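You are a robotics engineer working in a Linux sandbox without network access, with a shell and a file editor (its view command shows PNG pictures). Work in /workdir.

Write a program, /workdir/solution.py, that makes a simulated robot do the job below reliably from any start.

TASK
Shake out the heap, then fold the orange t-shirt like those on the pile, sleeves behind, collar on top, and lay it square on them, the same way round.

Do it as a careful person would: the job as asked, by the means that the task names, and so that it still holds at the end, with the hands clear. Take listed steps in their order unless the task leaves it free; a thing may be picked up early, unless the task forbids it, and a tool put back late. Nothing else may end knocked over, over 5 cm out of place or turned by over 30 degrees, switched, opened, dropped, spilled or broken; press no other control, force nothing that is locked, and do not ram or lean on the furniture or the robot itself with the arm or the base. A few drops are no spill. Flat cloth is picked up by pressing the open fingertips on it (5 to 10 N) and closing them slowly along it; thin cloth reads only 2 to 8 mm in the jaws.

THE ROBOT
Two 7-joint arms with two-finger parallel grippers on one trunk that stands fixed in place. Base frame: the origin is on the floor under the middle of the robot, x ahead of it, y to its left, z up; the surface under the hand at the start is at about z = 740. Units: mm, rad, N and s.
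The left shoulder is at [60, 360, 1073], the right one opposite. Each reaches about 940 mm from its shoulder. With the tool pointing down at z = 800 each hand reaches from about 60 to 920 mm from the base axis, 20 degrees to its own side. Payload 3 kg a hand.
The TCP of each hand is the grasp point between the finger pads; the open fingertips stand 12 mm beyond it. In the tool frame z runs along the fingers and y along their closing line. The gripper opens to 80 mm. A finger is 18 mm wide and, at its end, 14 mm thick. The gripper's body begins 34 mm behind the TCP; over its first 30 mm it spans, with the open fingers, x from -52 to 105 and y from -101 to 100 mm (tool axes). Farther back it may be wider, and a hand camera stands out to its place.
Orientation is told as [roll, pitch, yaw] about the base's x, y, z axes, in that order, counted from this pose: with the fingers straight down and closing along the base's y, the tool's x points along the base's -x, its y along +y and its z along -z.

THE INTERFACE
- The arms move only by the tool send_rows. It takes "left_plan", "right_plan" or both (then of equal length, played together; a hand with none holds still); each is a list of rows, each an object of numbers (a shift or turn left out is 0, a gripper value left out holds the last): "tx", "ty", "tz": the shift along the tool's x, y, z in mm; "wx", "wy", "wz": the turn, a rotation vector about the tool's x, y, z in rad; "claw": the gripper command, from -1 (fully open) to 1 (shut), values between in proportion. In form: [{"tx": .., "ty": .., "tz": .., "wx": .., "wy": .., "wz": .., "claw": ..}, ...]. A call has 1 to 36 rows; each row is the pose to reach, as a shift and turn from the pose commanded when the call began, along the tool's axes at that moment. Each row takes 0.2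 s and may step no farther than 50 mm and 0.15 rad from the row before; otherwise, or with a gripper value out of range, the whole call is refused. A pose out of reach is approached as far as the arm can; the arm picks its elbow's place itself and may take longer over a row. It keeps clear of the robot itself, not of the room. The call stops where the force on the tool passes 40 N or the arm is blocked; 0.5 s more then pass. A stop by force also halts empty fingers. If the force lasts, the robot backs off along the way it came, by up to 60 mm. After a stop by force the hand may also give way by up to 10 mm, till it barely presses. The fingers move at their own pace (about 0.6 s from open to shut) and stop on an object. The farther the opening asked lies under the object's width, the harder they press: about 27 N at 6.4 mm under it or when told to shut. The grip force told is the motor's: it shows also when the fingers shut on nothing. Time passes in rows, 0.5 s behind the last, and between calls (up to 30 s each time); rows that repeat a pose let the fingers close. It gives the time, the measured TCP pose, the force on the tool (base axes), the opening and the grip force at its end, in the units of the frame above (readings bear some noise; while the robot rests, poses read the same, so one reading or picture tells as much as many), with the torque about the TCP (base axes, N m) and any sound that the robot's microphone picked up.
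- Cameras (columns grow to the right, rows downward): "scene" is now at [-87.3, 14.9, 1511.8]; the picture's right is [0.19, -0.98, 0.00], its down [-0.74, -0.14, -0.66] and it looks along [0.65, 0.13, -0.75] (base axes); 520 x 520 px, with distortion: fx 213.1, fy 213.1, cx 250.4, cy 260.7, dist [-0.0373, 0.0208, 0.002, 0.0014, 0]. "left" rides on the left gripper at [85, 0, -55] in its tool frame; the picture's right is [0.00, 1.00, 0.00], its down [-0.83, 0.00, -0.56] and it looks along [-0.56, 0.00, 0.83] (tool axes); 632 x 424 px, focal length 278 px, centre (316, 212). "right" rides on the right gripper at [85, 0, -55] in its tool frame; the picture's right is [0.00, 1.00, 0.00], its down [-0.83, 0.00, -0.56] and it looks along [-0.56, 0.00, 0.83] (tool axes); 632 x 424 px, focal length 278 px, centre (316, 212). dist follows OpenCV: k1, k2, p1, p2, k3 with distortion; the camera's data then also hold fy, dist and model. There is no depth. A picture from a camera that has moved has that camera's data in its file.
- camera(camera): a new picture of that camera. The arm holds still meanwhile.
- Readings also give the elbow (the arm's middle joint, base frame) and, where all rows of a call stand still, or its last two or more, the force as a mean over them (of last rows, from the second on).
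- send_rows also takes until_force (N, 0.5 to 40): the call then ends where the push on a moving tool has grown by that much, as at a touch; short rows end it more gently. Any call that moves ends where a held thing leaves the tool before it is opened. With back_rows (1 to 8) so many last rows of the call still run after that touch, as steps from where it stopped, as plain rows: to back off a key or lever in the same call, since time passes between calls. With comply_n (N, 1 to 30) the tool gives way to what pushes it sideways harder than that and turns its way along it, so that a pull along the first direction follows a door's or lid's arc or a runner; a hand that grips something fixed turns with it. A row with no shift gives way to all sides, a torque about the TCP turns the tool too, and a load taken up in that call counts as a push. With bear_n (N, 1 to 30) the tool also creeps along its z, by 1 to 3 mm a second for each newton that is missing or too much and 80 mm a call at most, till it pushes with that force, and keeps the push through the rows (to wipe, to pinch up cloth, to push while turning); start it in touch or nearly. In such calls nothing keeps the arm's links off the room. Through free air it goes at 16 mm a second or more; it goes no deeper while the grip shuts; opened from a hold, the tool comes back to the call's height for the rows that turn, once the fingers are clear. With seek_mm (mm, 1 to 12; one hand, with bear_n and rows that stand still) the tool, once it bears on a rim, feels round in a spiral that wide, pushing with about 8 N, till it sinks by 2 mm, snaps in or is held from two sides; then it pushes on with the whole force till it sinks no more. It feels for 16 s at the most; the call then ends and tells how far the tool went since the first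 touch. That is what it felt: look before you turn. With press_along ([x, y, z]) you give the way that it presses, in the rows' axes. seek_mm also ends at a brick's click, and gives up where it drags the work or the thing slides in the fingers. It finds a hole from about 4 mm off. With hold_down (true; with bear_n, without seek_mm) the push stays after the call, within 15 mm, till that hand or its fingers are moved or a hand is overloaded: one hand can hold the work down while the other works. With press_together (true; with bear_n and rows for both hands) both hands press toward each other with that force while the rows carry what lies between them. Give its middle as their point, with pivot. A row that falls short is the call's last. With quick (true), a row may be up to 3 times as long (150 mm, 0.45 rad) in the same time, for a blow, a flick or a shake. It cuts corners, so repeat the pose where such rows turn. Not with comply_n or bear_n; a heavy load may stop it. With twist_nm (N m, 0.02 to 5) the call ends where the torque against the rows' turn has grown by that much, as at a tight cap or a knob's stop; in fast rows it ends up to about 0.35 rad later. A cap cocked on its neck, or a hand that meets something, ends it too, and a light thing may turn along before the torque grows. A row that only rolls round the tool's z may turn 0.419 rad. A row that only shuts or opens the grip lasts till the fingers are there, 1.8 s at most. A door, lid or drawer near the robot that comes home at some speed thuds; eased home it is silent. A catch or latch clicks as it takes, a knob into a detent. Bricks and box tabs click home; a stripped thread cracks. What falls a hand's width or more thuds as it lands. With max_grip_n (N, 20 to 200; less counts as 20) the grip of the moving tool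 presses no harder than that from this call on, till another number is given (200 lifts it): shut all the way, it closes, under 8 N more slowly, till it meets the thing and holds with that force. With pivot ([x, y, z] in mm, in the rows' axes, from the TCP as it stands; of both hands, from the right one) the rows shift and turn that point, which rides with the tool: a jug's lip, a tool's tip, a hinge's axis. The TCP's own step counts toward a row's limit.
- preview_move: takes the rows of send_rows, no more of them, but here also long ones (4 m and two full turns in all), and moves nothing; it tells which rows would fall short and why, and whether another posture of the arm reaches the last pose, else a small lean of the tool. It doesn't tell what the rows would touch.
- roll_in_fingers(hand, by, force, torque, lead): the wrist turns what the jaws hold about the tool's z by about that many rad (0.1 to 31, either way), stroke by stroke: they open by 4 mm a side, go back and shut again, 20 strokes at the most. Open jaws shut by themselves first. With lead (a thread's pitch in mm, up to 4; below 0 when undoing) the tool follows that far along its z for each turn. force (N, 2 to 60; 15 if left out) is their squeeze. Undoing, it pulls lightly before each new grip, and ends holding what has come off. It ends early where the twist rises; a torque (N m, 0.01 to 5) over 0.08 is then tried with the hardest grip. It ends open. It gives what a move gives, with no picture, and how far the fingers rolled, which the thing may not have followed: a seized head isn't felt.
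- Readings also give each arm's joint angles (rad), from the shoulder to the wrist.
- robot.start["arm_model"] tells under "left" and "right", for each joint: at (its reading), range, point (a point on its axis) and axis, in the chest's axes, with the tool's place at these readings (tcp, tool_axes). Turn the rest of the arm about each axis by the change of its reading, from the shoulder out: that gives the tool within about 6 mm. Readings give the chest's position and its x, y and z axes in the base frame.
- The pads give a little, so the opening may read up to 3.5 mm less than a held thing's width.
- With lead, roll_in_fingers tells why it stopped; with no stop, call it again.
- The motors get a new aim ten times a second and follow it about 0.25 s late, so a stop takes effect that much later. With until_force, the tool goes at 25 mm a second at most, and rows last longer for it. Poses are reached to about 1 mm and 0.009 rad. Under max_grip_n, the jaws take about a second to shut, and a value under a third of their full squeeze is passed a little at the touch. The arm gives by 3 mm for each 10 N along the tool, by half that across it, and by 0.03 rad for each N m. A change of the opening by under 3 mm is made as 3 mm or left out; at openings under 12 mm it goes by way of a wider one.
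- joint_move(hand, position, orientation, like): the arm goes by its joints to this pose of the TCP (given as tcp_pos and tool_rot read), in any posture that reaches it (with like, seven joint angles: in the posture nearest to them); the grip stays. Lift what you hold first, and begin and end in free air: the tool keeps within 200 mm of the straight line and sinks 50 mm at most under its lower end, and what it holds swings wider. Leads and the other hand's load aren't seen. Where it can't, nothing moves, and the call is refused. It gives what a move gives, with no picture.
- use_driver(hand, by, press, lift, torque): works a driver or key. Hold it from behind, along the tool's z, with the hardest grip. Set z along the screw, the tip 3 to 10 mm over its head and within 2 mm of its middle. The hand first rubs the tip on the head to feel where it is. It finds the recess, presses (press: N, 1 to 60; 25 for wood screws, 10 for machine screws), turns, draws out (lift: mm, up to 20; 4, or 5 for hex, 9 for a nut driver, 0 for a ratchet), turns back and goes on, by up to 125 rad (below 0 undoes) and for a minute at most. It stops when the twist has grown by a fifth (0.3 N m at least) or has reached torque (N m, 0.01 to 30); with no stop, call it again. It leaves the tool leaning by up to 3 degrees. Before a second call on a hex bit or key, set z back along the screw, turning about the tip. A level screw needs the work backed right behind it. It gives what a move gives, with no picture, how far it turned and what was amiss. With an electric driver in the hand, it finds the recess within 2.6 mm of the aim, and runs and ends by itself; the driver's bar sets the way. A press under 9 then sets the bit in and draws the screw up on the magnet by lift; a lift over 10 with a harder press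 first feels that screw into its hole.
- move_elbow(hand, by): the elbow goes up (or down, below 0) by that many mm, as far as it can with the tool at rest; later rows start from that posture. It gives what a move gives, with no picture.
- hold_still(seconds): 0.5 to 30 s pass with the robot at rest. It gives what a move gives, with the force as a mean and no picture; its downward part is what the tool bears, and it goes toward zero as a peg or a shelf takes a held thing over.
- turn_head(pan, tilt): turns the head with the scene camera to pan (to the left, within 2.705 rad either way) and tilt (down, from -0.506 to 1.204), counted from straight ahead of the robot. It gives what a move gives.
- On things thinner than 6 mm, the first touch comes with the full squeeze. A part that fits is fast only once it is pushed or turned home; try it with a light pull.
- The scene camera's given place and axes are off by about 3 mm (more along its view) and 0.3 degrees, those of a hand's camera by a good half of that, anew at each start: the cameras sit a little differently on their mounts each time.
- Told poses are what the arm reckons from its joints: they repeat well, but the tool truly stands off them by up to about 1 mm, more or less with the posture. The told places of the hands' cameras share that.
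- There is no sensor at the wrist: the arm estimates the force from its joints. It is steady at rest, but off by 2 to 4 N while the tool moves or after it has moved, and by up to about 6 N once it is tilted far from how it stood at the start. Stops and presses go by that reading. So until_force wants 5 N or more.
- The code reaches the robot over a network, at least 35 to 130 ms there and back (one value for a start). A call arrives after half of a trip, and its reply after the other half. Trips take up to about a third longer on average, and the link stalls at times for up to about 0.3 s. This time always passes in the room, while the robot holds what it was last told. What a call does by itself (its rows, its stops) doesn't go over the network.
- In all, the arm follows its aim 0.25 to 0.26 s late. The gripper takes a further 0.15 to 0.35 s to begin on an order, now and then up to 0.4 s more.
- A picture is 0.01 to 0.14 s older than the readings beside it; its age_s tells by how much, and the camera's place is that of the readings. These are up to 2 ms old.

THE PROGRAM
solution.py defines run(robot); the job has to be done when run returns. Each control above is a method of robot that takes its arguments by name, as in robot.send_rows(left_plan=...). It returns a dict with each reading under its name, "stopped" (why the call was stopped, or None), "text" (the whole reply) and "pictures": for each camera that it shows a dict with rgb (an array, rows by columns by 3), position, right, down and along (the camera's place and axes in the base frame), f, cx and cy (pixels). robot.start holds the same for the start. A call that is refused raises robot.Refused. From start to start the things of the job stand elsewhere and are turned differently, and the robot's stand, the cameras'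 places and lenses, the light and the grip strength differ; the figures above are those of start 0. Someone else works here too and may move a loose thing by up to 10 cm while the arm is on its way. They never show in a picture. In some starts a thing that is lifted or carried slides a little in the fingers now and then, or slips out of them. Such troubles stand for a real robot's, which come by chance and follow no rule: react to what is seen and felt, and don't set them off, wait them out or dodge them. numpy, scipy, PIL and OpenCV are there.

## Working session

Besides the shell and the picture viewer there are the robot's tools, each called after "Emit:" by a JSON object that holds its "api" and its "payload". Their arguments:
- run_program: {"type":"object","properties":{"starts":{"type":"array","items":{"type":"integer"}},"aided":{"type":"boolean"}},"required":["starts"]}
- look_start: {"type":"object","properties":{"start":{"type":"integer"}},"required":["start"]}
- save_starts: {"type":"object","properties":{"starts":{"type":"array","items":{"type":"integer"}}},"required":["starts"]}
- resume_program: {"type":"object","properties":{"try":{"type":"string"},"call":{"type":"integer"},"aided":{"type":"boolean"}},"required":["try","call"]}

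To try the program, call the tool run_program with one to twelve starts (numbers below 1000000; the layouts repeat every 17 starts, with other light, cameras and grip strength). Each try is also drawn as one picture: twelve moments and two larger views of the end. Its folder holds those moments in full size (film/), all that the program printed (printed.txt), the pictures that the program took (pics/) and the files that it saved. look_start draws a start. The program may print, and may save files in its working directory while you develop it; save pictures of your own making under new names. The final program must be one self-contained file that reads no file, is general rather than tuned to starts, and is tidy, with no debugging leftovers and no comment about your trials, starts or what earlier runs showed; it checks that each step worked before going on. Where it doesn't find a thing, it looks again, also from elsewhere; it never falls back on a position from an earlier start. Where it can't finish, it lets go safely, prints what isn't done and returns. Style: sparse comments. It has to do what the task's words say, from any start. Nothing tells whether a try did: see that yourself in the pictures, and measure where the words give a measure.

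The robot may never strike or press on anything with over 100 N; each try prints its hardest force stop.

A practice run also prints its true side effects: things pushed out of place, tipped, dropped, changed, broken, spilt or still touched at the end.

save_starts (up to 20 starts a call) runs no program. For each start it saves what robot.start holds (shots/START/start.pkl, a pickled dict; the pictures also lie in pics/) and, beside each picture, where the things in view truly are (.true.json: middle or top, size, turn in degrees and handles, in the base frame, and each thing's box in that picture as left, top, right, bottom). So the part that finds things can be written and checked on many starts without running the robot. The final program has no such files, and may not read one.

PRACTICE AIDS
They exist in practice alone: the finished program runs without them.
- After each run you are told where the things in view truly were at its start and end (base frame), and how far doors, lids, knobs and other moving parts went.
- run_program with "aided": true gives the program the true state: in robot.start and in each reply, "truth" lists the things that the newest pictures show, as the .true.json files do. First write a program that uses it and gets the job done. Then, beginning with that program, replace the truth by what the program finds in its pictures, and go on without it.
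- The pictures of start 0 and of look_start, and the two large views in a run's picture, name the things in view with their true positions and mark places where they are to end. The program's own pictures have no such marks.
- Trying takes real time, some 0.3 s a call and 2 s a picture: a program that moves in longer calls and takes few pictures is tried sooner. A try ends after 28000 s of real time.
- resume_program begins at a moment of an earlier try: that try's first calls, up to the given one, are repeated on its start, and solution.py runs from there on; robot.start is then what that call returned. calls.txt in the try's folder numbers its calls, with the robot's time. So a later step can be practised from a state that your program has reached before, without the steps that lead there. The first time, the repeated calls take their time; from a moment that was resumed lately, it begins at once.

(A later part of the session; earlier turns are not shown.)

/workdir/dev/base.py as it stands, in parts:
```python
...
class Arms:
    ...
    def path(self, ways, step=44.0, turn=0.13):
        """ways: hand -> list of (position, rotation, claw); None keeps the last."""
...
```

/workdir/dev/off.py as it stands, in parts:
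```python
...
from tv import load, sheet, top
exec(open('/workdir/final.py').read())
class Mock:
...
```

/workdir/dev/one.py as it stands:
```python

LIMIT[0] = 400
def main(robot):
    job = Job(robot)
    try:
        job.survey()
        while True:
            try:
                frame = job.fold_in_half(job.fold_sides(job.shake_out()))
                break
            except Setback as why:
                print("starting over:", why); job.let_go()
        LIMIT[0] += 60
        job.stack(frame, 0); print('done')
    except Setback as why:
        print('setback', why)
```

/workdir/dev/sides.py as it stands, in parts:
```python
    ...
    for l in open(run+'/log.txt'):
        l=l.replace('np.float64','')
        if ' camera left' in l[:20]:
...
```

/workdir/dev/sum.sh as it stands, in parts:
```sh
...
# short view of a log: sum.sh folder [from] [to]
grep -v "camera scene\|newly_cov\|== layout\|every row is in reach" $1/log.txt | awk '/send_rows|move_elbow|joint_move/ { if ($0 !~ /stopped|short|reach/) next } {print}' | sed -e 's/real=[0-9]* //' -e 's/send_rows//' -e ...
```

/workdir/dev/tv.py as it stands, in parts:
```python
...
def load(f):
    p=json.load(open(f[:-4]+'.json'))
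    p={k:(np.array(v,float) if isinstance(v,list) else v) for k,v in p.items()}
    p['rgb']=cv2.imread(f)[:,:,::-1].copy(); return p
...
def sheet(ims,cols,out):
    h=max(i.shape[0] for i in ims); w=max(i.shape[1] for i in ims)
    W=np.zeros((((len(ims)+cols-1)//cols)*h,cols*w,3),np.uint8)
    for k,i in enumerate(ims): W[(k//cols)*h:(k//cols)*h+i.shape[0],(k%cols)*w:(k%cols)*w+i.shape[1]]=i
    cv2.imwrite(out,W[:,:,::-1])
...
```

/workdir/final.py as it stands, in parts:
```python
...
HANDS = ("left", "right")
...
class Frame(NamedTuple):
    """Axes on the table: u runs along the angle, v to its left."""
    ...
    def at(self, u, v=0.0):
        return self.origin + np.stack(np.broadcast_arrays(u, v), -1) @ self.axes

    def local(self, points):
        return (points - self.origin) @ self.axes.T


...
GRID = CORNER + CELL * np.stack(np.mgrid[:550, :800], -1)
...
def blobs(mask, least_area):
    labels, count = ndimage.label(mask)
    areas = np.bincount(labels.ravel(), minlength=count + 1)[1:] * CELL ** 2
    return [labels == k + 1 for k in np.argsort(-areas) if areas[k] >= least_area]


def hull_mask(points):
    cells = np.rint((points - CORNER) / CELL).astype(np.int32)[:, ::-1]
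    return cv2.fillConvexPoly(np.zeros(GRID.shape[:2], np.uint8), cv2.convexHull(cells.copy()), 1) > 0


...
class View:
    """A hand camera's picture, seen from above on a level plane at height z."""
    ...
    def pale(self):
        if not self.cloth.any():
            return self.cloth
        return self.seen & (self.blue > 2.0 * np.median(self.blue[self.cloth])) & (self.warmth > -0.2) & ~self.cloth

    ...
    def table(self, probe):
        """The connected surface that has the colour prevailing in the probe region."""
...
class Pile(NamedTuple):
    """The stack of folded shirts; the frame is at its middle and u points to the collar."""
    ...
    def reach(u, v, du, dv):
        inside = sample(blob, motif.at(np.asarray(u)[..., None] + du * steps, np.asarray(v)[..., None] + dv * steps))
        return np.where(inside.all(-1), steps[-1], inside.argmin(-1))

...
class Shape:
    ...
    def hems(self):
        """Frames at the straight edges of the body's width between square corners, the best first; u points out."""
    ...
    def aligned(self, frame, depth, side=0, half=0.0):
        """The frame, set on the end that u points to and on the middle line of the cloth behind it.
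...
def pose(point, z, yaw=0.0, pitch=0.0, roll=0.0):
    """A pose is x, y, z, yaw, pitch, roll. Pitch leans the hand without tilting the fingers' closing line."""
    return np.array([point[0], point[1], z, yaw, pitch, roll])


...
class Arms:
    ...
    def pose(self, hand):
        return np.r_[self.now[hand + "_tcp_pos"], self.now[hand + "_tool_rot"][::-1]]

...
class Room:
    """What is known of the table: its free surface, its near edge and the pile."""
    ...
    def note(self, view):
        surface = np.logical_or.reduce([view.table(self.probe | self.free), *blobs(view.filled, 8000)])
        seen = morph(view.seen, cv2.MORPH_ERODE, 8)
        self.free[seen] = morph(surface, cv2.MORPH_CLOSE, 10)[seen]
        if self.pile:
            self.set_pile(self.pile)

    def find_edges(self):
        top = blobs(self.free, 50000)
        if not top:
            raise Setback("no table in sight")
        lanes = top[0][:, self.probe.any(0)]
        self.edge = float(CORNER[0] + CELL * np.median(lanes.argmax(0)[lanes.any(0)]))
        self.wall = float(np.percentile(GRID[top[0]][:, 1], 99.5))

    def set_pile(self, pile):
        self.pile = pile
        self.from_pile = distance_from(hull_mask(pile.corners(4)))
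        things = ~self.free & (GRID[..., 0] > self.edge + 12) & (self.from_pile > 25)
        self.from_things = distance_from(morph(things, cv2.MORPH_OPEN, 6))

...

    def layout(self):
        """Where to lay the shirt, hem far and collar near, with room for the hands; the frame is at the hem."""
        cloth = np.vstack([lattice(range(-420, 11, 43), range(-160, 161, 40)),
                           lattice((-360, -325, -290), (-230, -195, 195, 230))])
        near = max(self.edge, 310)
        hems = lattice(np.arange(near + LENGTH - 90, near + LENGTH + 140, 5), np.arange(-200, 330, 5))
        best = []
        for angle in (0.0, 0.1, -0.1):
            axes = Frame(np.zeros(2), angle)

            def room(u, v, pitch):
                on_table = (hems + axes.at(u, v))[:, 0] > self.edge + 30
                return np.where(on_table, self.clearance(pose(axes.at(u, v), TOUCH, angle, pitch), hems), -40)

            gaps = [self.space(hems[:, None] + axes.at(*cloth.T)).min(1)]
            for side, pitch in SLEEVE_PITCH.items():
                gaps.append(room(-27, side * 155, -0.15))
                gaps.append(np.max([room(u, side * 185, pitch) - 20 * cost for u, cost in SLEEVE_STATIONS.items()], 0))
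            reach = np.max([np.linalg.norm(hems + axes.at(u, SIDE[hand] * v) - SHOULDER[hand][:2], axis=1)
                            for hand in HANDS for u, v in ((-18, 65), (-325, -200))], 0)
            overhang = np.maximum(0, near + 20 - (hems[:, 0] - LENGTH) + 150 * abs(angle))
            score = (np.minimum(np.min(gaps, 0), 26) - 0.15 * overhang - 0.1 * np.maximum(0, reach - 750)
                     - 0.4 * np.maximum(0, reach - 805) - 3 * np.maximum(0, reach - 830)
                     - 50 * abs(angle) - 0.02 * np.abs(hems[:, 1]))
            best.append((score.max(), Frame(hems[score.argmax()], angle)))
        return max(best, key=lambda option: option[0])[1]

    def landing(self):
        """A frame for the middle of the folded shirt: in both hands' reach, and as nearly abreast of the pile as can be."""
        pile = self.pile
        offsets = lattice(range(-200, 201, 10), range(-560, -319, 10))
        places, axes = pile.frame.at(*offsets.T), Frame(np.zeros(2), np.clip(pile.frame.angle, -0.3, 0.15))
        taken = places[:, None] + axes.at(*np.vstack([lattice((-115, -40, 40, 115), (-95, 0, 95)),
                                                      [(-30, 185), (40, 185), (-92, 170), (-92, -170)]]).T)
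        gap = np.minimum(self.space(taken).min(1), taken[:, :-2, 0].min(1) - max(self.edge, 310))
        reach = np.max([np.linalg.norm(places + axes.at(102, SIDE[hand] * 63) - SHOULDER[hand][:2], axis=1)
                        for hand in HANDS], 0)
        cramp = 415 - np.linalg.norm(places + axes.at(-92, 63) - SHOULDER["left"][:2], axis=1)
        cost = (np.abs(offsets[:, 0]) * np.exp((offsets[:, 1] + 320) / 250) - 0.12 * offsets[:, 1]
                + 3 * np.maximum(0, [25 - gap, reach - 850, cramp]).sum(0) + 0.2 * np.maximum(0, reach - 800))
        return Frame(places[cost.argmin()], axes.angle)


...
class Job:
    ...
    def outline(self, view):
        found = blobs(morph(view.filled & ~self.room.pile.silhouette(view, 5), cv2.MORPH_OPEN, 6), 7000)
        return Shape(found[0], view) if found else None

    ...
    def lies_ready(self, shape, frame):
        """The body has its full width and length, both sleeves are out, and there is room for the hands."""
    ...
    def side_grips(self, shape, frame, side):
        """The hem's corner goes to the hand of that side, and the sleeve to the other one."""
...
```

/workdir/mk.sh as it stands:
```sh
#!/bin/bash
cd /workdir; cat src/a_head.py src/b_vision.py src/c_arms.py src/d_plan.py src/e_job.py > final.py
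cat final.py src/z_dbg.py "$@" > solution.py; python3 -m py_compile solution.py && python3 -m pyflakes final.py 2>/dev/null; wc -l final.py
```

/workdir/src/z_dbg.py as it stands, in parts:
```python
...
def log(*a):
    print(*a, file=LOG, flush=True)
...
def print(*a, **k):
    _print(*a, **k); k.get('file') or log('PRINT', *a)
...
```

View /workdir/v/out.png

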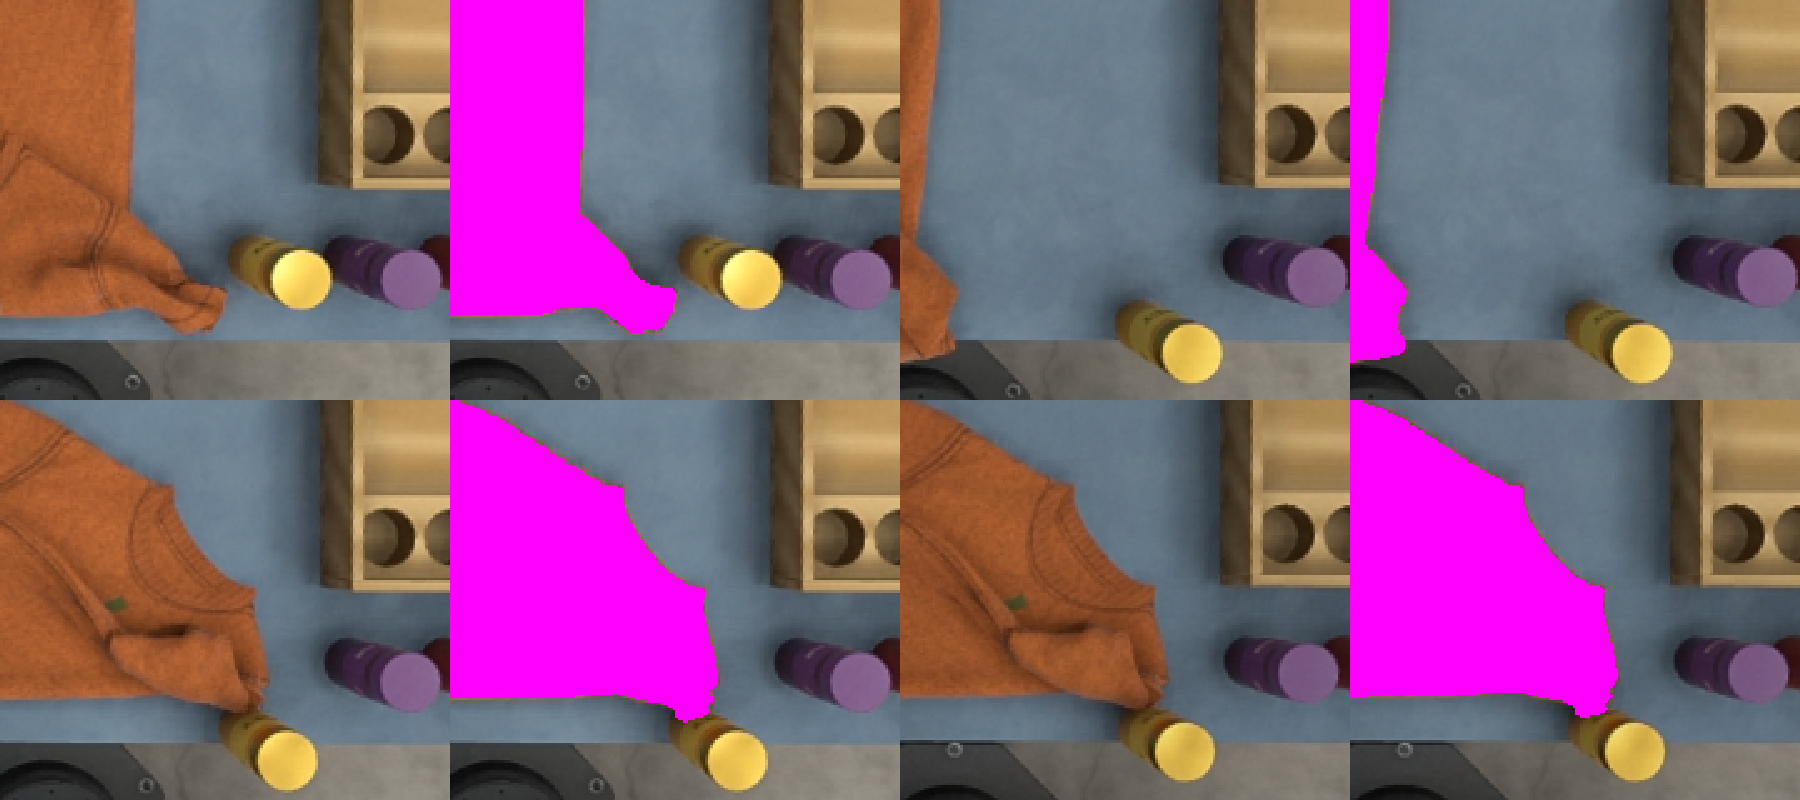

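```bash
cd /workdir; awk '/>> spread_by_shoulders/{p=1} p{print; n++} n>28{exit}' runs/043_start209/log.txt | sed 's/np.float64//g; s/real=[0-9]*//' | cut -c1-220; python3 dev/tv.py v/out.png 3 1.1 330,850,-250,450 runs/043_start209/pics/070_left.png runs/043_start209/pics/094_left.png runs/043_start209/pics/118_left.png; ls runs/043_start209/pics | sed -n 1,30p | tr '\n' ' '
```

```text
>> spread_by_shoulders
== layout (([793, 95], 0.0), 'edge', 396.0, 'wall', 784.0)
>> spread_by_tips
== layout (([793, 95], 0.0), 'edge', 396.0, 'wall', 784.0)
== layout (([793, 95], 0.0), 'edge', 396.0, 'wall', 784.0)
== layout (([793, 95], 0.0), 'edge', 396.0, 'wall', 784.0)
   preview {'l': [-1.66, 0.0], 'r': [1.22, 0.42]} every row is in reach
== choose {'left': ([450, 343], [-1.66, 0.0], 59), 'right': ([418, -24], [1.22, 0.42], 13)}
56 send_rows  t=118.0  l:[449, 342, 890] y-1.66 p-0.01 w44.5 g0 Fz1 Ey364 q-0.2 r:[418, -23, 891] y1.22 p0.42 w44.9 g0 Fz0 Ey-259 q0.4 
57 camera scene own [[754, 299, 742], [747, -17, 741], [415, -37, 747], [446, 359, 753]] neck [377, 132, 712] open 0.9 top 770.0
== newly_covered 0
58 send_rows  t=119.6  l:[450, 342, 790] y-1.66 p-0.00 w44.5 g0 Fz0 Ey340 q-0.1 r:[418, -25, 790] y1.22 p0.42 w44.9 g0 Fz1 Ey-232 q0.3 
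59 send_rows {'until_force': 9.0} t=121.3  l:[450, 344, 760] y-1.66 p0.01 w44.5 g0 Fz1 Ey337 q-0.1 r:[418, -24, 760] y1.22 p0.42 w44.9 g0 Fz2 Ey-224 q0.3 
60 send_rows {'bear_n': 7.0} t=122.5  l:[449, 344, 755] y-1.66 p0.01 w44.5 g0 Fz2 Ey337 q-0.1 r:[418, -24, 759] y1.22 p0.41 w44.9 g0 Fz5 Ey-223 q0.3 
61 send_rows {'bear_n': 7.0, 'max_grip_n': 60} t=131.2  l:[450, 343, 754] y-1.66 p0.01 w3.5 g42 Fz8 Ey338 q-0.1 r:[419, -25, 759] y1.21 p0.42 w6.2 g4 Fz8 Ey-223 q0.3 
62 send_rows {'bear_n': 7.0} t=132.4  l:[450, 343, 754] y-1.66 p0.01 w3.5 g41 Fz7 Ey338 q-0.1 r:[419, -25, 759] y1.21 p0.42 w6.2 g5 Fz8 Ey-223 q0.3 
63 send_rows  t=136.1  l:[527, 280, 1252] y-1.57 p-0.00 w3.5 g42 Fz-1 Ey366 q-0.1 r:[528, -90, 1252] y1.31 p0.00 w3.9 g41 Fz-0 Ey-322 q0.4 
64 send_rows {'until_force': 5} t=138.1  l:[527, 301, 1255] y-1.57 p0.00 w3.5 g42 Fz0 Ey369 q-0.1 r:[526, -109, 1255] y1.31 p-0.00 w3.9 g42 Fz1 Ey-327 q0.3 
65 send_rows {'quick': True} t=140.7  l:[526, 299, 1254] y-1.57 p-0.00 w3.5 g42 Fz-1 Ey369 q-0.1 r:[527, -110, 1254] y1.31 p0.01 w3.9 g42 Fz-1 Ey-326 q0.3 
== layout (([793, 95], 0.0), 'edge', 396.0, 'wall', 784.0)
66 send_rows  t=145.7  l:[465, 285, 796] y-1.58 p-0.00 w3.5 g42 Fz1 Ey324 q-0.1 r:[473, -92, 808] y1.30 p-0.01 w3.9 g42 Fz26 Ey-290 q0.3 
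67 send_rows  t=147.8  l:[466, 286, 796] y-1.58 p-0.00 w39.8 g0 Fz-0 Ey324 q-0.1 r:[472, -92, 808] y1.29 p-0.01 w39.8 g0 Fz-1 Ey-290 q0.3 
68 send_rows  t=149.1  l:[465, 286, 859] y-1.58 p-0.00 w39.8 g0 Fz-0 Ey341 q-0.1 r:[467, -93, 858] y1.29 p-0.01 w39.8 g0 Fz-1 Ey-303 q0.4 
69 send_rows  t=150.8  l:[465, 285, 940] y-1.58 p-0.00 w79.6 g0 Fz0 Ey361 q-0.1 r:[468, -93, 940] y1.29 p-0.01 w80.0 g0 Fz-0 Ey-314 q0.4 
70 send_rows  t=154.7  l:[480, 300, 1060] y-0.00 p-0.01 w79.6 g0 Fz-0 Ey353 q0.1 r:[442, -339, 1081] y0.01 p0.01 w80.0 g0 Fz0 Ey-333 q0.2 
71 joint_move {'hand': 'right'} t=155.7  l:[480, 300, 1060] y-0.00 p-0.01 w79.6 g0 Fz-1 Ey353 q0.1 r:[442, -339, 1081] y0.01 p0.01 w80.0 g0 Fz1 Ey-364 q0.0 
72 send_rows  t=158.5  l:[635, 97, 1180] y0.01 p0.35 w79.6 g0 Fz0 Ey287 q0.2 r:[440, -340, 1080] y-0.00 p-0.00 w80.0 g0 Fz1 Ey-364 q0.0 
73 camera left own [[773, 272, 742], [786, -32, 741], [451, -110, 745], [455, 306, 750]] neck [503, 59, 742] open 0.82 top 768.0
74 camera scene own [[773, 272, 742], [786, -32, 741], [451, -110, 745], [455, 306, 750]] neck [503, 59, 742] open 0.82 top 768.0
000_left.json 000_left.png 000_right.json 000_right.png 000_scene.json 000_scene.png 002_left.json 002_left.png 005_left.json 005_left.png 007_left.json 007_left.png 010_left.json 010_left.png 012_left.json 012_left.png 015_left.json 015_left.png 017_left.json 017_left.png 018_scene.json 018_scene.png 022_scene.json 022_scene.png 046_left.json 046_left.png 047_scene.json 047_scene.png 050_scene.json 050_scene.png 
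```

View /workdir/v/out.png

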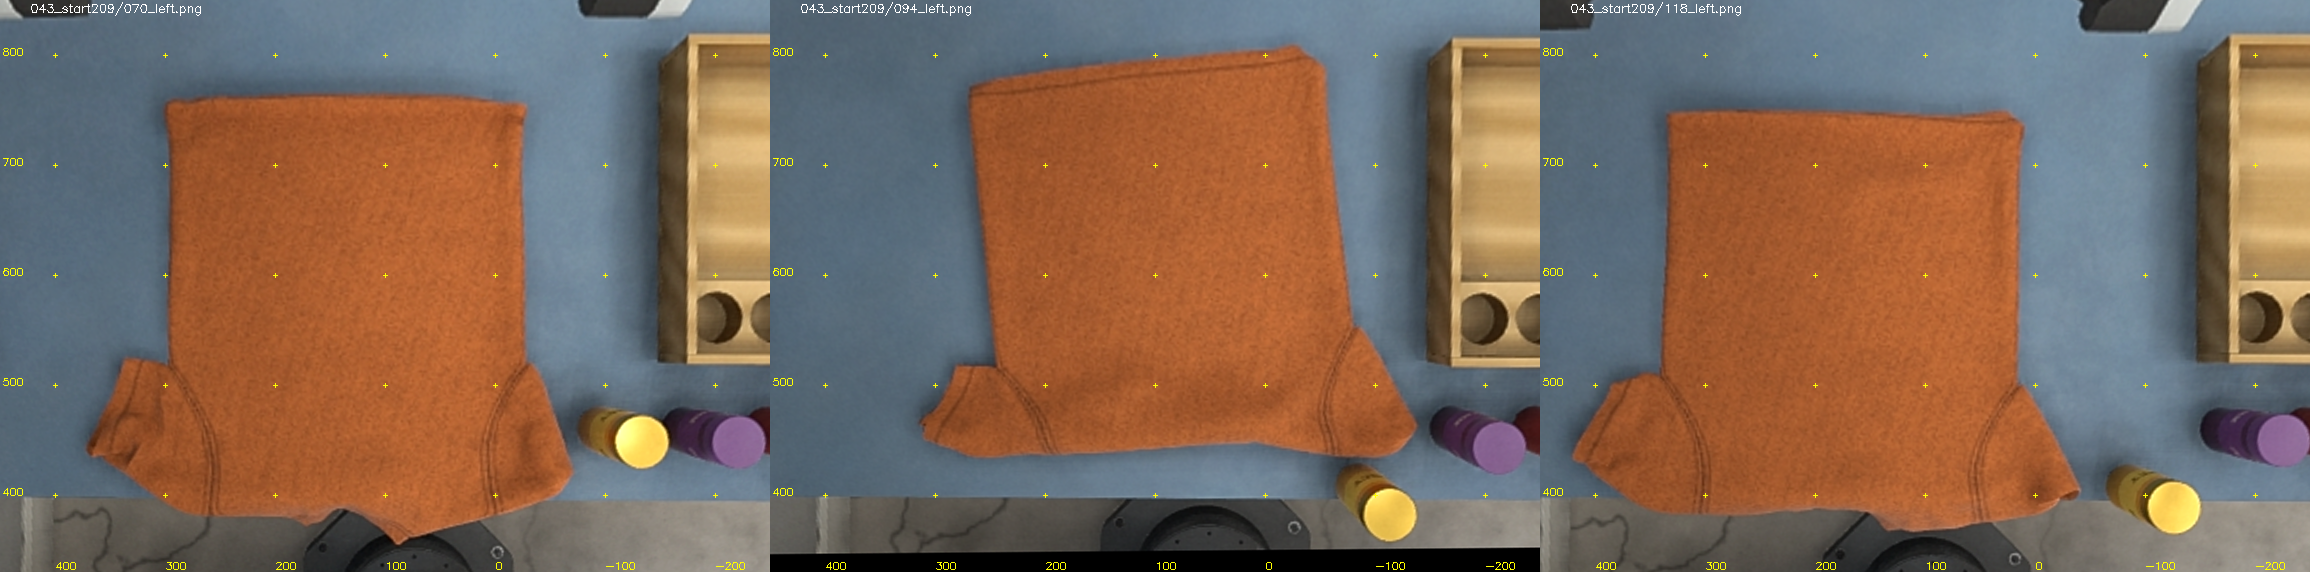

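```bash
cd /workdir; cat > dev/room.py <<'E'
import sys,glob,re,numpy as np,cv2
sys.path.insert(0,'/workdir/dev'); sys.path.insert(0,'/workdir')
from tv import load,sheet
import final as F
def replay(run):
    fs=sorted(glob.glob(run+'/pics/*left.png'))[1:]; n=0; room=F.Room([np.array([618,311.]),np.array([611,-130.])]); lines=open(run+'/log.txt').read().replace('np.float64','').split('\n')
    for k,l in enumerate(lines):
        if ' camera left' in l[:20]:
            n+=1
            if n<=4:
                room.note(F.View(load(fs[n-1]),744))
                if n==4: room.find_edges()
            elif room.pile and ' camera scene' in lines[k+1][:20]:
                room.note(F.View(load(fs[n-1]),744)); yield fs[n-1],room
        if l.startswith('== measure_pile'):
            v=[float(x) for x in re.findall(r'-?\d+\.?\d*',l)]
            if v: room.set_pile(F.Pile(F.Frame(np.array(v[:2]),v[2]),*v[3:7]))
if __name__=='__main__':
    ims=[]
    for f,room in replay(sys.argv[1]):
        L=room.layout(); im=np.dstack([np.clip(room.from_things*3+60,0,255),room.free*120,np.clip(room.from_pile*3+60,0,255)]).astype(np.uint8)
        im=np.ascontiguousarray(im[::-1,::-1]); q=lambda p:(int(800-(p[1]+650)/2),int(550-(p[0]-150)/2))
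        cv2.polylines(im,[np.array([q(L.at(u,v)) for u,v in ((0,160),(0,-160),(-270,-160),(-330,-230),(-422,0),(-330,230),(-270,160))])],True,(0,0,0))
        cv2.putText(im,f[-12:]+str(L.origin),(4,14),0,0.5,(255,255,255)); ims.append(im[:,:700])
        print(f,L)
        if len(ims)>=int(sys.argv[2]): break
    sheet(ims,3,'v/out.png')
E
python3 dev/room.py runs/043_start209 6; grep "== layout" runs/043_start209/log.txt | uniq | sed 's/np.float64//g'
```

```text
runs/043_start209/pics/017_left.png Frame(origin=array([763., 145.]), angle=0.0)
runs/043_start209/pics/046_left.png Frame(origin=array([763., 140.]), angle=0.0)
runs/043_start209/pics/070_left.png Frame(origin=array([793.,  95.]), angle=0.0)
runs/043_start209/pics/094_left.png Frame(origin=array([753., 175.]), angle=0.0)
runs/043_start209/pics/118_left.png Frame(origin=array([763., 150.]), angle=0.0)
runs/043_start209/pics/136_left.png Frame(origin=array([763., 150.]), angle=0.0)
== layout (([763, 145], 0.0), 'edge', 396.0, 'wall', 784.0)
== layout (([763, 140], 0.0), 'edge', 396.0, 'wall', 784.0)
== layout (([793, 95], 0.0), 'edge', 396.0, 'wall', 784.0)
== layout (([753, 175], 0.0), 'edge', 396.0, 'wall', 784.0)
== layout (([763, 130], 0.0), 'edge', 396.0, 'wall', 784.0)
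== layout (([733, 165], 0.0), 'edge', 396.0, 'wall', 784.0)
== layout (([753, 155], 0.0), 'edge', 396.0, 'wall', 784.0)
== layout (([763, 145], 0.0), 'edge', 396.0, 'wall', 784.0)
== layout (([753, 160], 0.0), 'edge', 396.0, 'wall', 784.0)
== layout (([763, 135], 0.0), 'edge', 396.0, 'wall', 784.0)
== layout (([753, 175], 0.0), 'edge', 396.0, 'wall', 784.0)
== layout (([758, 165], 0.0), 'edge', 396.0, 'wall', 784.0)
```

View /workdir/v/out.png

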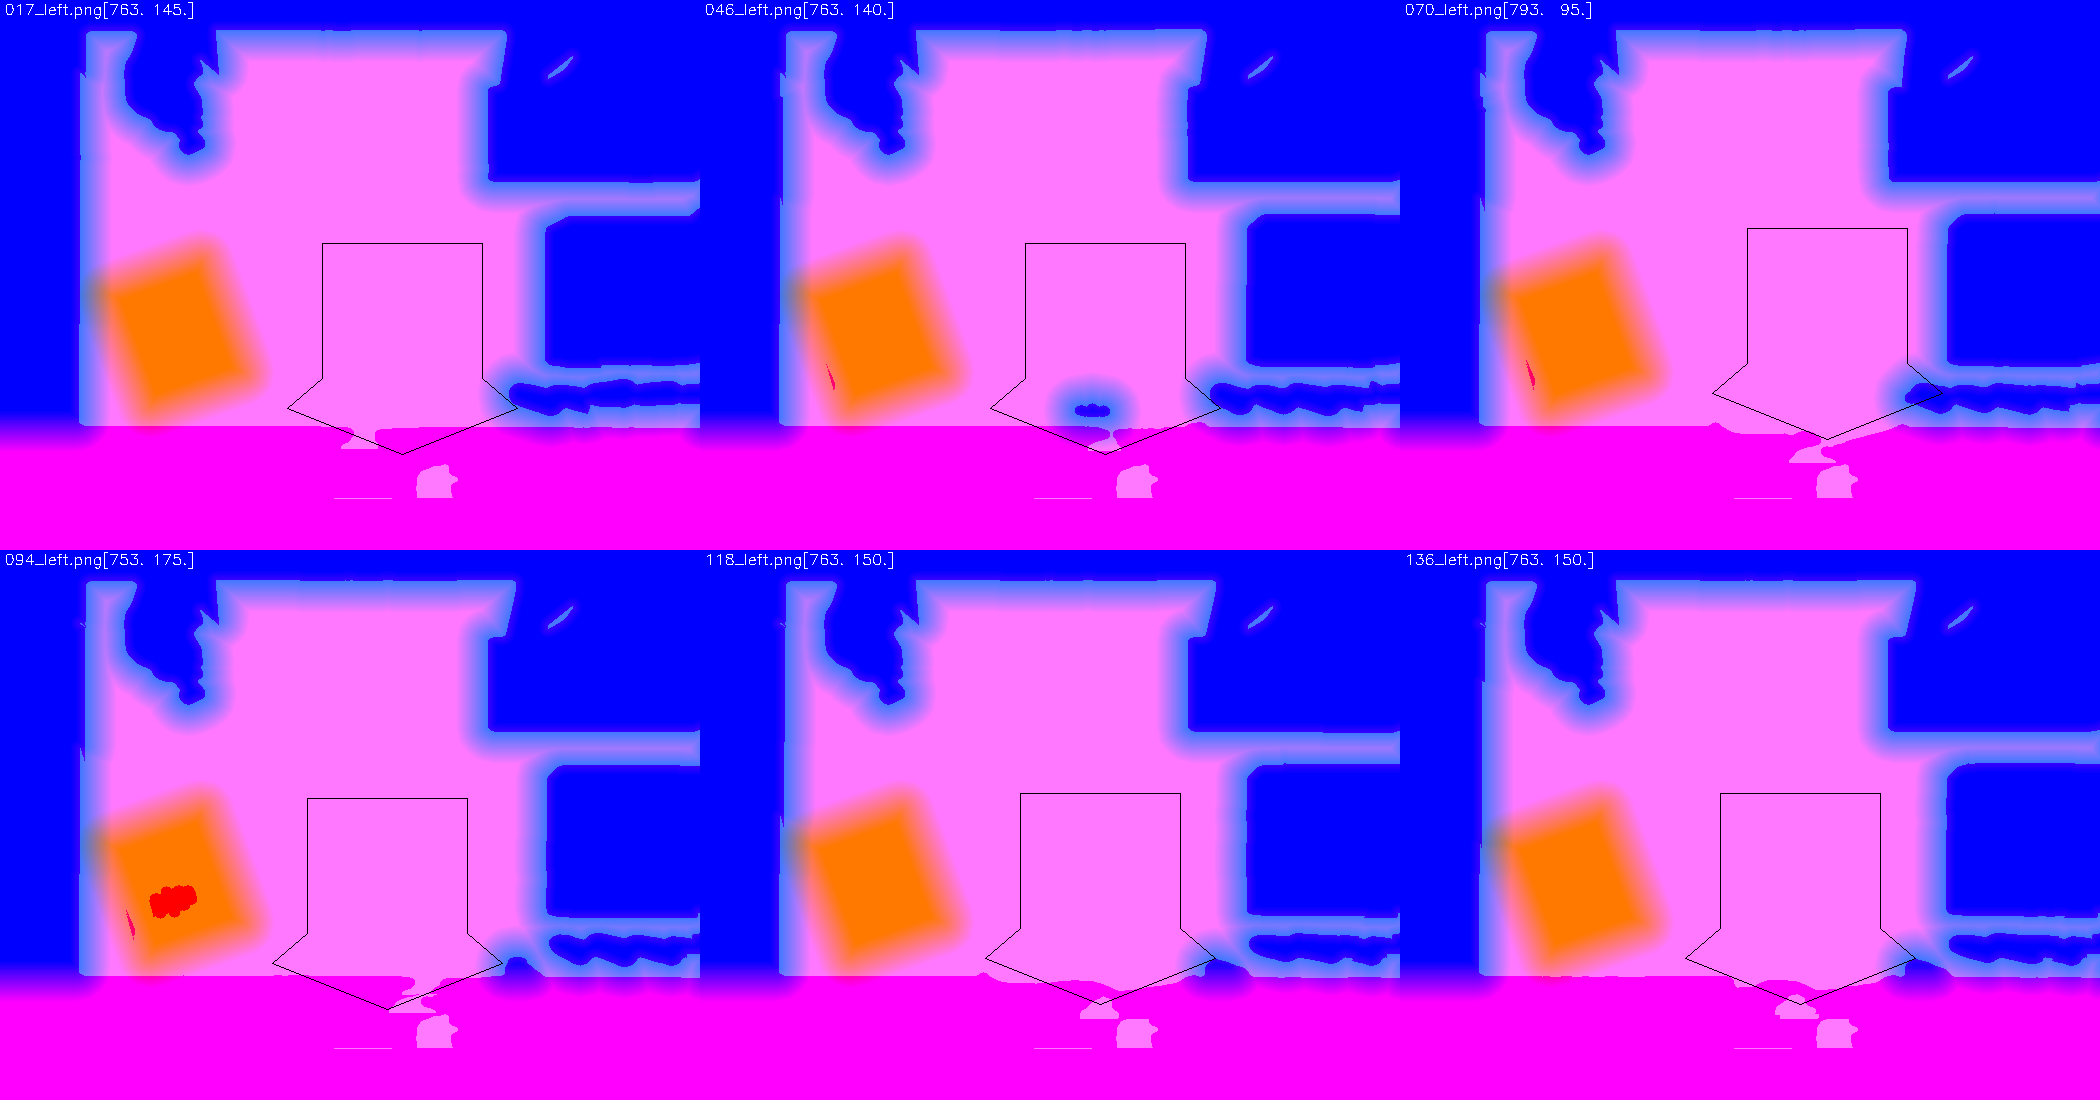

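```bash
cd /workdir; cp -r src src_043; python3 - <<'E'
import re
p='src/d_plan.py'; s=open(p).read()
s=s.replace('''        surface = np.logical_or.reduce([view.table(self.probe | self.free), *blobs(view.filled, 8000)])
''','''        surface = view.table(self.probe | self.free)
        for cloth in blobs(view.filled, 8000):
            surface |= cloth | (hull_mask(GRID[cloth]) & (self.free | view.pale()))
''')
s=s.replace('''            score = (np.minimum(np.min(gaps, 0), 26) - 0.15 * overhang - 0.1 * np.maximum(0, reach - 750)
                     - 0.4 * np.maximum(0, reach - 805) - 3 * np.maximum(0, reach - 830)
''','''            gap = np.min(gaps, 0)
            score = (np.minimum(gap, 26) - 8 * np.maximum(0, 13 - gap) - 0.15 * overhang - 0.1 * np.maximum(0, reach - 750)
                     - 0.4 * np.maximum(0, reach - 805) - 3 * np.maximum(0, reach - 830)
''')
s=s.replace('''            best.append((score.max(), Frame(hems[score.argmax()], angle)))''','''            best.append((score.max(), Frame(hems[score.argmax()], angle)))''')
open(p,'w').write(s)
E
./mk.sh dev/one.py; cat > dev/lay2.py <<'E'
import sys,glob,re,numpy as np
sys.path.insert(0,'/workdir/dev'); sys.path.insert(0,'/workdir')
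import room as R
F=R.F
src=open('/workdir/final.py').read()
a=src.index('    def layout(self):'); b=src.index('    def landing(self):')
import textwrap
code=textwrap.dedent(src[a:b]).replace('Frame(hems[score.argmax()], angle))','(hems[score.argmax()].tolist(), angle, round(float(gap[score.argmax()])), round(reach[score.argmax()])))')
ns=dict(F.__dict__); exec(code,ns)
for run in sys.argv[1:]:
    out=[]
    for k,(f,room) in enumerate(R.replay(run)):
        out.append(ns['layout'](room))
        if k>=2: break
    old=[re.sub(r"np.float64|'edge.*",'',l[10:]).strip() for l in open(run+'/log.txt') if l.startswith('== layout')][0]
    print(int(run.split('start')[-1])%17,run[5:],'edge',room.edge,'old',old,out,flush=True)
E
time python3 dev/lay2.py runs/043_start{204,205,206,207,208,209,211,213,214,217,218,220} runs/042_start{176,178,182,185} runs/041_start{175,181}
```

```text
1265 final.py
0 043_start204 edge 346.0 old (([793, 0], 0.0), [([793.0, 0.0], 0.0, 28, 773), ([793.0, 0.0], 0.0, 28, 773), ([793.0, 0.0], 0.0, 28, 773)]
1 043_start205 edge 252.0 old (([727, 80], 0.0), [([727.0, 80.0], 0.0, 26, 750), ([727.0, 80.0], 0.0, 26, 750), ([727.0, 80.0], 0.0, 26, 750)]
2 043_start206 edge 444.0 old (([811, -35], 0.0), [([816.0, -85.0], -0.1, 14, 835), ([816.0, -85.0], -0.1, 14, 835), ([816.0, -85.0], -0.1, 14, 835)]
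3 043_start207 edge 344.0 old (([818, -45], 0.0), [([816.0, -50.0], 0.0, 26, 815), ([816.0, -50.0], 0.0, 26, 815), ([816.0, -50.0], 0.0, 26, 815)]
4 043_start208 edge 498.0 old (([835, 25], 0.0), [([835.0, 25.0], 0.0, 11, 822), ([835.0, 25.0], 0.0, 11, 822), ([835.0, 25.0], 0.0, 11, 822)]
5 043_start209 edge 396.0 old (([763, 145], 0.0), [([733.0, 225.0], 0.0, 12, 859), ([733.0, 225.0], 0.0, 12, 859), ([768.0, 160.0], -0.1, 10, 853)]
7 043_start211 edge 254.0 old (([722, -80], 0.0), [([722.0, -80.0], 0.0, 17, 745), ([722.0, -80.0], 0.0, 17, 745), ([722.0, -80.0], 0.0, 17, 745)]
9 043_start213 edge 498.0 old (([835, 45], 0.0), [([835.0, 45.0], 0.0, 28, 830), ([835.0, 45.0], 0.0, 28, 830), ([835.0, 45.0], 0.0, 28, 830)]
10 043_start214 edge 396.0 old (([833, -20], 0.0), [([833.0, -20.0], 0.0, 29, 818), ([833.0, -20.0], 0.0, 29, 818), ([833.0, -20.0], 0.0, 29, 818)]
13 043_start217 edge 344.0 old (([771, -55], 0.1), [([771.0, -55.0], 0.1, 13, 772), ([771.0, -55.0], 0.1, 13, 772), ([771.0, -55.0], 0.1, 13, 772)]
14 043_start218 edge 394.0 old (([781, 90], 0.0), [([781.0, 90.0], 0.0, 26, 802), ([781.0, 90.0], 0.0, 26, 802), ([781.0, 90.0], 0.0, 26, 802)]
16 043_start220 edge 344.0 old (([791, -30], 0.0), [([791.0, -30.0], 0.0, 26, 784), ([791.0, -30.0], 0.0, 26, 784), ([791.0, -30.0], 0.0, 26, 784)]
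6 042_start176 edge 494.0 old (([831, 15], -0.1), [([831.0, 15.0], -0.1, 23, 809), ([831.0, 15.0], -0.1, 23, 809), ([831.0, 15.0], -0.1, 23, 809)]
8 042_start178 edge 444.0 old (([821, 15], 0.0), [([816.0, -25.0], -0.1, 14, 810), ([816.0, -25.0], -0.1, 14, 810), ([816.0, -25.0], -0.1, 14, 810)]
12 042_start182 edge 256.0 old (([807, -10], 0.0), [([807.0, -10.0], 0.0, 26, 790), ([812.0, -15.0], 0.0, 26, 797), ([812.0, -15.0], 0.0, 26, 797)]
15 042_start185 edge 496.0 old (([833, 15], 0.0), [([848.0, -15.0], -0.1, 13, 836), ([848.0, -15.0], -0.1, 13, 836), ([848.0, -15.0], -0.1, 13, 836)]
5 041_start175 edge 392.0 old (([749, 155], 0.0), [([764.0, 150.0], -0.1, 11, 843), ([764.0, 150.0], -0.1, 8, 843), ([729.0, 215.0], 0.0, 13, 848)]
11 041_start181 edge 254.0 old (([793, 0], 0.0), [([797.0, 0.0], 0.0, 28, 777), ([797.0, 0.0], 0.0, 28, 777), ([797.0, 0.0], 0.0, 28, 777)]
real	0m21.021s
user	0m20.453s
sys	0m0.995s
```

```bash
cd /workdir; python3 - <<'E'
p='src/d_plan.py'; s=open(p).read()
s=s.replace('''            gap = np.min(gaps, 0)
            score = (np.minimum(gap, 26) - 8 * np.maximum(0, 13 - gap) - 0.15 * overhang - 0.1 * np.maximum(0, reach - 750)
                     - 0.4 * np.maximum(0, reach - 805) - 3 * np.maximum(0, reach - 830)
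''','''            score = (np.minimum(np.min(gaps, 0), 26) - 20 * np.maximum(0, 6 - gaps[0]) - 0.15 * overhang
                     - 0.1 * np.maximum(0, reach - 750) - 0.4 * np.maximum(0, reach - 805) - 3 * np.maximum(0, reach - 830)
''')
open(p,'w').write(s)
E
./mk.sh dev/one.py; sed -i 's/round(float(gap\[score.argmax()\]))/np.round(np.array(gaps)[:,score.argmax()]).astype(int).tolist()/' dev/lay2.py; python3 dev/lay2.py runs/043_start{206,208,209,217} runs/042_start{178,185} runs/041_start175; grep -A12 -m1 "^== hems (.*" runs/043_start209/log.txt | head -0; grep -B4 -m1 "lies_ready" runs/043_start209/log.txt | sed 's/np.float64//g' | cut -c1-400;  grep -E "^>>|PRINT" runs/041_start175/log.txt | tr '\n' ';'
```

```text
1264 final.py
2 043_start206 edge 444.0 old (([811, -35], 0.0), [([811.0, -35.0], 0.0, [56, 2, 67, 104, 4], 804), ([811.0, -35.0], 0.0, [55, 2, 67, 104, 4], 804), ([811.0, -35.0], 0.0, [57, 2, 67, 104, 4], 804)]
4 043_start208 edge 498.0 old (([835, 25], 0.0), [([835.0, 25.0], 0.0, [55, 11, 107, 114, 14], 822), ([835.0, 25.0], 0.0, [55, 11, 107, 114, 13], 822), ([835.0, 25.0], 0.0, [55, 11, 107, 114, 14], 822)]
5 043_start209 edge 396.0 old (([763, 145], 0.0), [([753.0, 175.0], 0.0, [16, 99, 59, 62, -8], 823), ([753.0, 175.0], 0.0, [18, 99, 59, 66, -11], 823), ([753.0, 175.0], 0.0, [12, 99, 59, 66, -9], 823)]
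13 043_start217 edge 344.0 old (([771, -55], 0.1), [([771.0, -55.0], 0.1, [13, 17, 34, 49, 16], 772), ([771.0, -55.0], 0.1, [13, 17, 34, 49, 16], 772), ([771.0, -55.0], 0.1, [13, 17, 34, 49, 18], 772)]
8 042_start178 edge 444.0 old (([821, 15], 0.0), [([801.0, 10.0], 0.0, [41, 6, 115, 94, 6], 785), ([801.0, 10.0], 0.0, [41, 6, 115, 96, 6], 785), ([821.0, 15.0], 0.0, [38, 6, 110, 102, 6], 805)]
15 042_start185 edge 496.0 old (([833, 15], 0.0), [([833.0, 15.0], 0.0, [38, 9, 94, 106, 9], 816), ([833.0, 15.0], 0.0, [38, 9, 94, 106, 9], 816), ([833.0, 15.0], 0.0, [38, 9, 94, 106, 9], 816)]
5 041_start175 edge 392.0 old (([749, 155], 0.0), [([749.0, 170.0], 0.0, [10, 107, 63, 54, -4], 816), ([749.0, 170.0], 0.0, [10, 107, 63, 56, -8], 816), ([764.0, 130.0], -0.1, [6, 125, 38, 20, 4], 825)]
35 camera left own [[699, 318, 743], [694, 9, 742], [423, -57, 756], [437, 341, 758]] neck [551, 153, 746] open 0.65 top 774.0
36 camera scene own [[699, 318, 743], [694, 9, 742], [423, -57, 756], [437, 341, 758]] neck [551, 153, 746] open 0.65 top 774.0
== hems (11, [([701, 162], (0.0)), ([702, 160], (-0.035)), ([703, 165], (0.035))])
== aligned (([703, 163], (0.006)), 'ends', [-284, 0], {1: [156, 158, 158, 160, 162, 162, 163, 163, 163, 163, 171, 195, 205, 161, 0, 0, 0, 0, 0, 0], -1: [158, 160, 160, 160, 160, 160, 160, 157, 157, 159, 181, 197, 231, 231, 0, 0, 0, 0, 0, 0]})
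== lies_ready False
>> survey;>> shake_out;>> spread_by_tips;>> spread_by_hem;>> fold_sides;>> fold_in_half;>> stack;>> turn_face_up;>> draw;>> press;PRINT done;
```

```bash
cd /workdir; cat > dev/l5.py <<'E'
import sys,glob,re,numpy as np,copy
sys.path.insert(0,'/workdir/dev'); sys.path.insert(0,'/workdir')
import room as R
F=R.F
for f,room in R.replay(sys.argv[1]):
    if f.endswith(sys.argv[2]+'_left.png'): break
job=F.Job.__new__(F.Job); job.room=room
shape=job.outline(F.View(R.load(f),744)); hem=shape.aligned(shape.hems()[0],230); print(hem, job.lies_ready(shape,hem))
for x in (740,755,770):
  for y in (140,160,175,190):
    s=copy.copy(shape); d=np.array([x,y])-hem.origin; s.points=shape.points+d; fr=F.Frame(hem.origin+d,hem.angle)
    out=[]
    for side in (1,-1):
        g=job.side_grips(s,fr,side); sl=g[F.HANDS[side>0]]
        out.append((len(sl),)+((np.round(fr.local(sl[0].pose[:2])).tolist(),np.round(sl[0].pose[3:5],2).tolist(),round(sl[0].cost,1)) if sl else ()))
    print(x,y,job.lies_ready(s,fr),out)
E
python3 dev/l5.py runs/043_start209 070 | sed 's/np.float64//g'
```

```text
Frame(origin=array([763.0171311 , 136.34587612]), angle=(0.004685123147726857)) False
740 140 True [(29, [-305.0, 185.0], [0.0, -0.15], (0.2)), (2, [-305.0, -155.0], [-0.54, -0.3], (2.6))]
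740 160 True [(24, [-305.0, 185.0], [0.0, -0.15], (0.4)), (9, [-305.0, -167.0], [-0.54, -0.3], (1.8))]
740 175 True [(12, [-305.0, 173.0], [0.0, -0.15], (0.8)), (15, [-305.0, -155.0], [-0.27, -0.3], (1.3))]
740 190 True [(8, [-305.0, 173.0], [0.0, -0.3], (1.2)), (24, [-305.0, -167.0], [-0.27, -0.3], (1.0))]
755 140 True [(29, [-325.0, 186.0], [0.0, -0.15], (0.0)), (3, [-325.0, -158.0], [-0.27, -0.42], (2.0))]
755 160 True [(24, [-325.0, 186.0], [0.0, -0.15], (0.2)), (12, [-325.0, -170.0], [-0.27, -0.42], (1.5))]
755 175 True [(12, [-325.0, 186.0], [0.0, -0.15], (0.5)), (19, [-325.0, -170.0], [-0.27, -0.3], (1.1))]
755 190 True [(8, [-325.0, 174.0], [0.0, -0.3], (1.0)), (27, [-325.0, -170.0], [-0.27, -0.3], (0.8))]
770 140 True [(31, [-325.0, 186.0], [0.0, -0.15], (0.0)), (4, [-345.0, -160.0], [-0.27, -0.42], (1.9))]
770 160 True [(29, [-345.0, 170.0], [0.0, -0.15], (0.2)), (20, [-345.0, -172.0], [-0.27, -0.42], (1.4))]
770 175 True [(25, [-345.0, 170.0], [0.0, -0.15], (0.4)), (23, [-345.0, -172.0], [-0.27, -0.3], (1.1))]
770 190 True [(20, [-345.0, 170.0], [0.0, -0.15], (0.6)), (31, [-345.0, -172.0], [-0.27, -0.3], (1.0))]
```

```bash
cd /workdir; cat > dev/ends.py <<'E'
import sys,re,json,numpy as np
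sys.path.insert(0,'/workdir'); import final as F
for run in sys.argv[1:]:
    L=open(run+'/log.txt').read().replace('np.float64','').split('\n'); pile=sh=None; pos=[]
    for k,l in enumerate(L):
        v=[float(x) for x in re.findall(r'-?\d+\.?\d*',l)]
        if l.startswith('== measure_pile') and v: pile=F.Frame(np.array(v[:2]),v[2])
        if l.startswith('== folded'): sh=v
        if l.startswith('== print_on') and not pos: mot=v
        if l.startswith('>> draw'): pos=[]; drawing=True
        m=re.search(r' l:(\[.*?\]) y(\S+) p\S+ w(\S+)',l)
        if m and sh and float(m[3])<14: pos.append((json.loads(m[1]),float(m[3])))
        if l.startswith('== on_pile'):
            S=F.Frame(np.array(sh[:2]),sh[2]); g=[p for p in pos if p[0][2]<770][-1]; t=json.loads(l[l.index("'true', ")+8:-1])
            t=t[0] if t else None
            print(run[5:],'lay',int(run.split('start')[-1])%17,'shirt in pile',np.round(pile.local(S.origin)),'ang %.2f'%(S.angle-pile.angle),'w',sh[3],'grip',np.round(S.local(np.array(g[0][:2]))),g[1],pos[-1][1],'end',np.round(pile.local(np.array(pos[-1][0][:2]))),pos[-1][0][2],'centre',t and t[5][:2],'neck',t and t[4][:2],v[:2]); pos=[]
E
python3 dev/ends.py runs/042_start* runs/043_start*
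```

```text
042_start177 lay 7 shirt in pile [ -14. -321.] ang -0.22 w 177.0 grip [ 5. 56.] 7.0 5.1 end [ 5. 48.] 856 centre [-5, 5] neck [116, 9] [6.0, 22.0]
042_start178 lay 8 shirt in pile [ -94. -370.] ang -0.13 w 183.0 grip [ 8. 59.] 8.0 7.7 end [ 8. 51.] 853 centre [-5, 6] neck [109, -3] [2.0, 11.0]
042_start180 lay 10 shirt in pile [ -78. -381.] ang -0.16 w 179.0 grip [ 7. 58.] 8.2 7.3 end [ 6. 50.] 854 centre [0, 12] neck [111, 4] [7.0, 8.0]
042_start182 lay 12 shirt in pile [ -12. -312.] ang 0.08 w 170.0 grip [10. 53.] 9.1 7.6 end [ 8. 45.] 851 centre [-5, 7] neck [114, 2] [4.0, 11.0]
042_start183 lay 13 shirt in pile [ -22. -324.] ang -0.28 w 169.0 grip [ 8. 65.] 8.2 6.9 end [ 6. 44.] 852 centre [-10, 10] neck [108, 3] [4.0, 7.0]
042_start185 lay 15 shirt in pile [ -11. -317.] ang 0.02 w 176.0 grip [ 9. 56.] 9.4 7.7 end [ 7. 48.] 851 centre [-5, 14] neck [109, 13] [7.0, 14.0]
042_start186 lay 16 shirt in pile [  24. -323.] ang 0.28 w 171.0 grip [ 6. 54.] 8.4 7.8 end [ 6. 46.] 852 centre [-1, 10] neck [114, 25] [9.0, 16.0]
043_start206 lay 2 shirt in pile [  -8. -321.] ang -0.02 w 192.0 grip [ 1. 61.] 7.2 6.4 end [ 1. 51.] 854 centre [-8, 8] neck [101, -3] [13.0, 25.0]
043_start207 lay 3 shirt in pile [  -8. -324.] ang 0.05 w 175.0 grip [ 2. 69.] 9.0 7.5 end [-0. 44.] 849 centre [-11, 8] neck [105, 6] [12.0, 13.0]
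043_start208 lay 4 shirt in pile [-119. -379.] ang -0.03 w 197.0 grip [ 1. 63.] 7.8 6.8 end [ 0. 53.] 853 centre [-8, -14] neck [107, -11] [1.0, 70.0]
043_start211 lay 7 shirt in pile [ -19. -317.] ang -0.15 w 176.0 grip [ 1. 71.] 7.3 6.9 end [ 1. 43.] 855 centre [-10, 1] neck [106, 7] [12.0, 15.0]
043_start213 lay 9 shirt in pile [-106. -480.] ang 0.01 w 198.0 grip [ 1. 63.] 6.5 6.3 end [ 0. 54.] 846 centre [-13, -3] neck [104, -12] [3.0, 12.0]
043_start214 lay 10 shirt in pile [ -70. -369.] ang -0.17 w 190.0 grip [ 2. 55.] 7.8 7.0 end [ 3. 49.] 856 centre [-10, 11] neck [100, 17] [15.0, 25.0]
043_start217 lay 13 shirt in pile [  -7. -318.] ang -0.18 w 182.0 grip [ 1. 57.] 9.0 7.7 end [ 1. 46.] 853 centre [-7, 9] neck [103, 7] [11.0, 12.0]
043_start218 lay 14 shirt in pile [ -21. -337.] ang 0.02 w 177.0 grip [ 1. 57.] 6.8 6.1 end [ 1. 44.] 853 centre [-3, -13] neck [99, -1] [2.0, 35.0]
043_start220 lay 16 shirt in pile [  23. -322.] ang 0.27 w 184.0 grip [ 1. 60.] 8.6 7.8 end [ 1. 48.] 852 centre [-4, 16] neck [113, 9] [17.0, 18.0]
```

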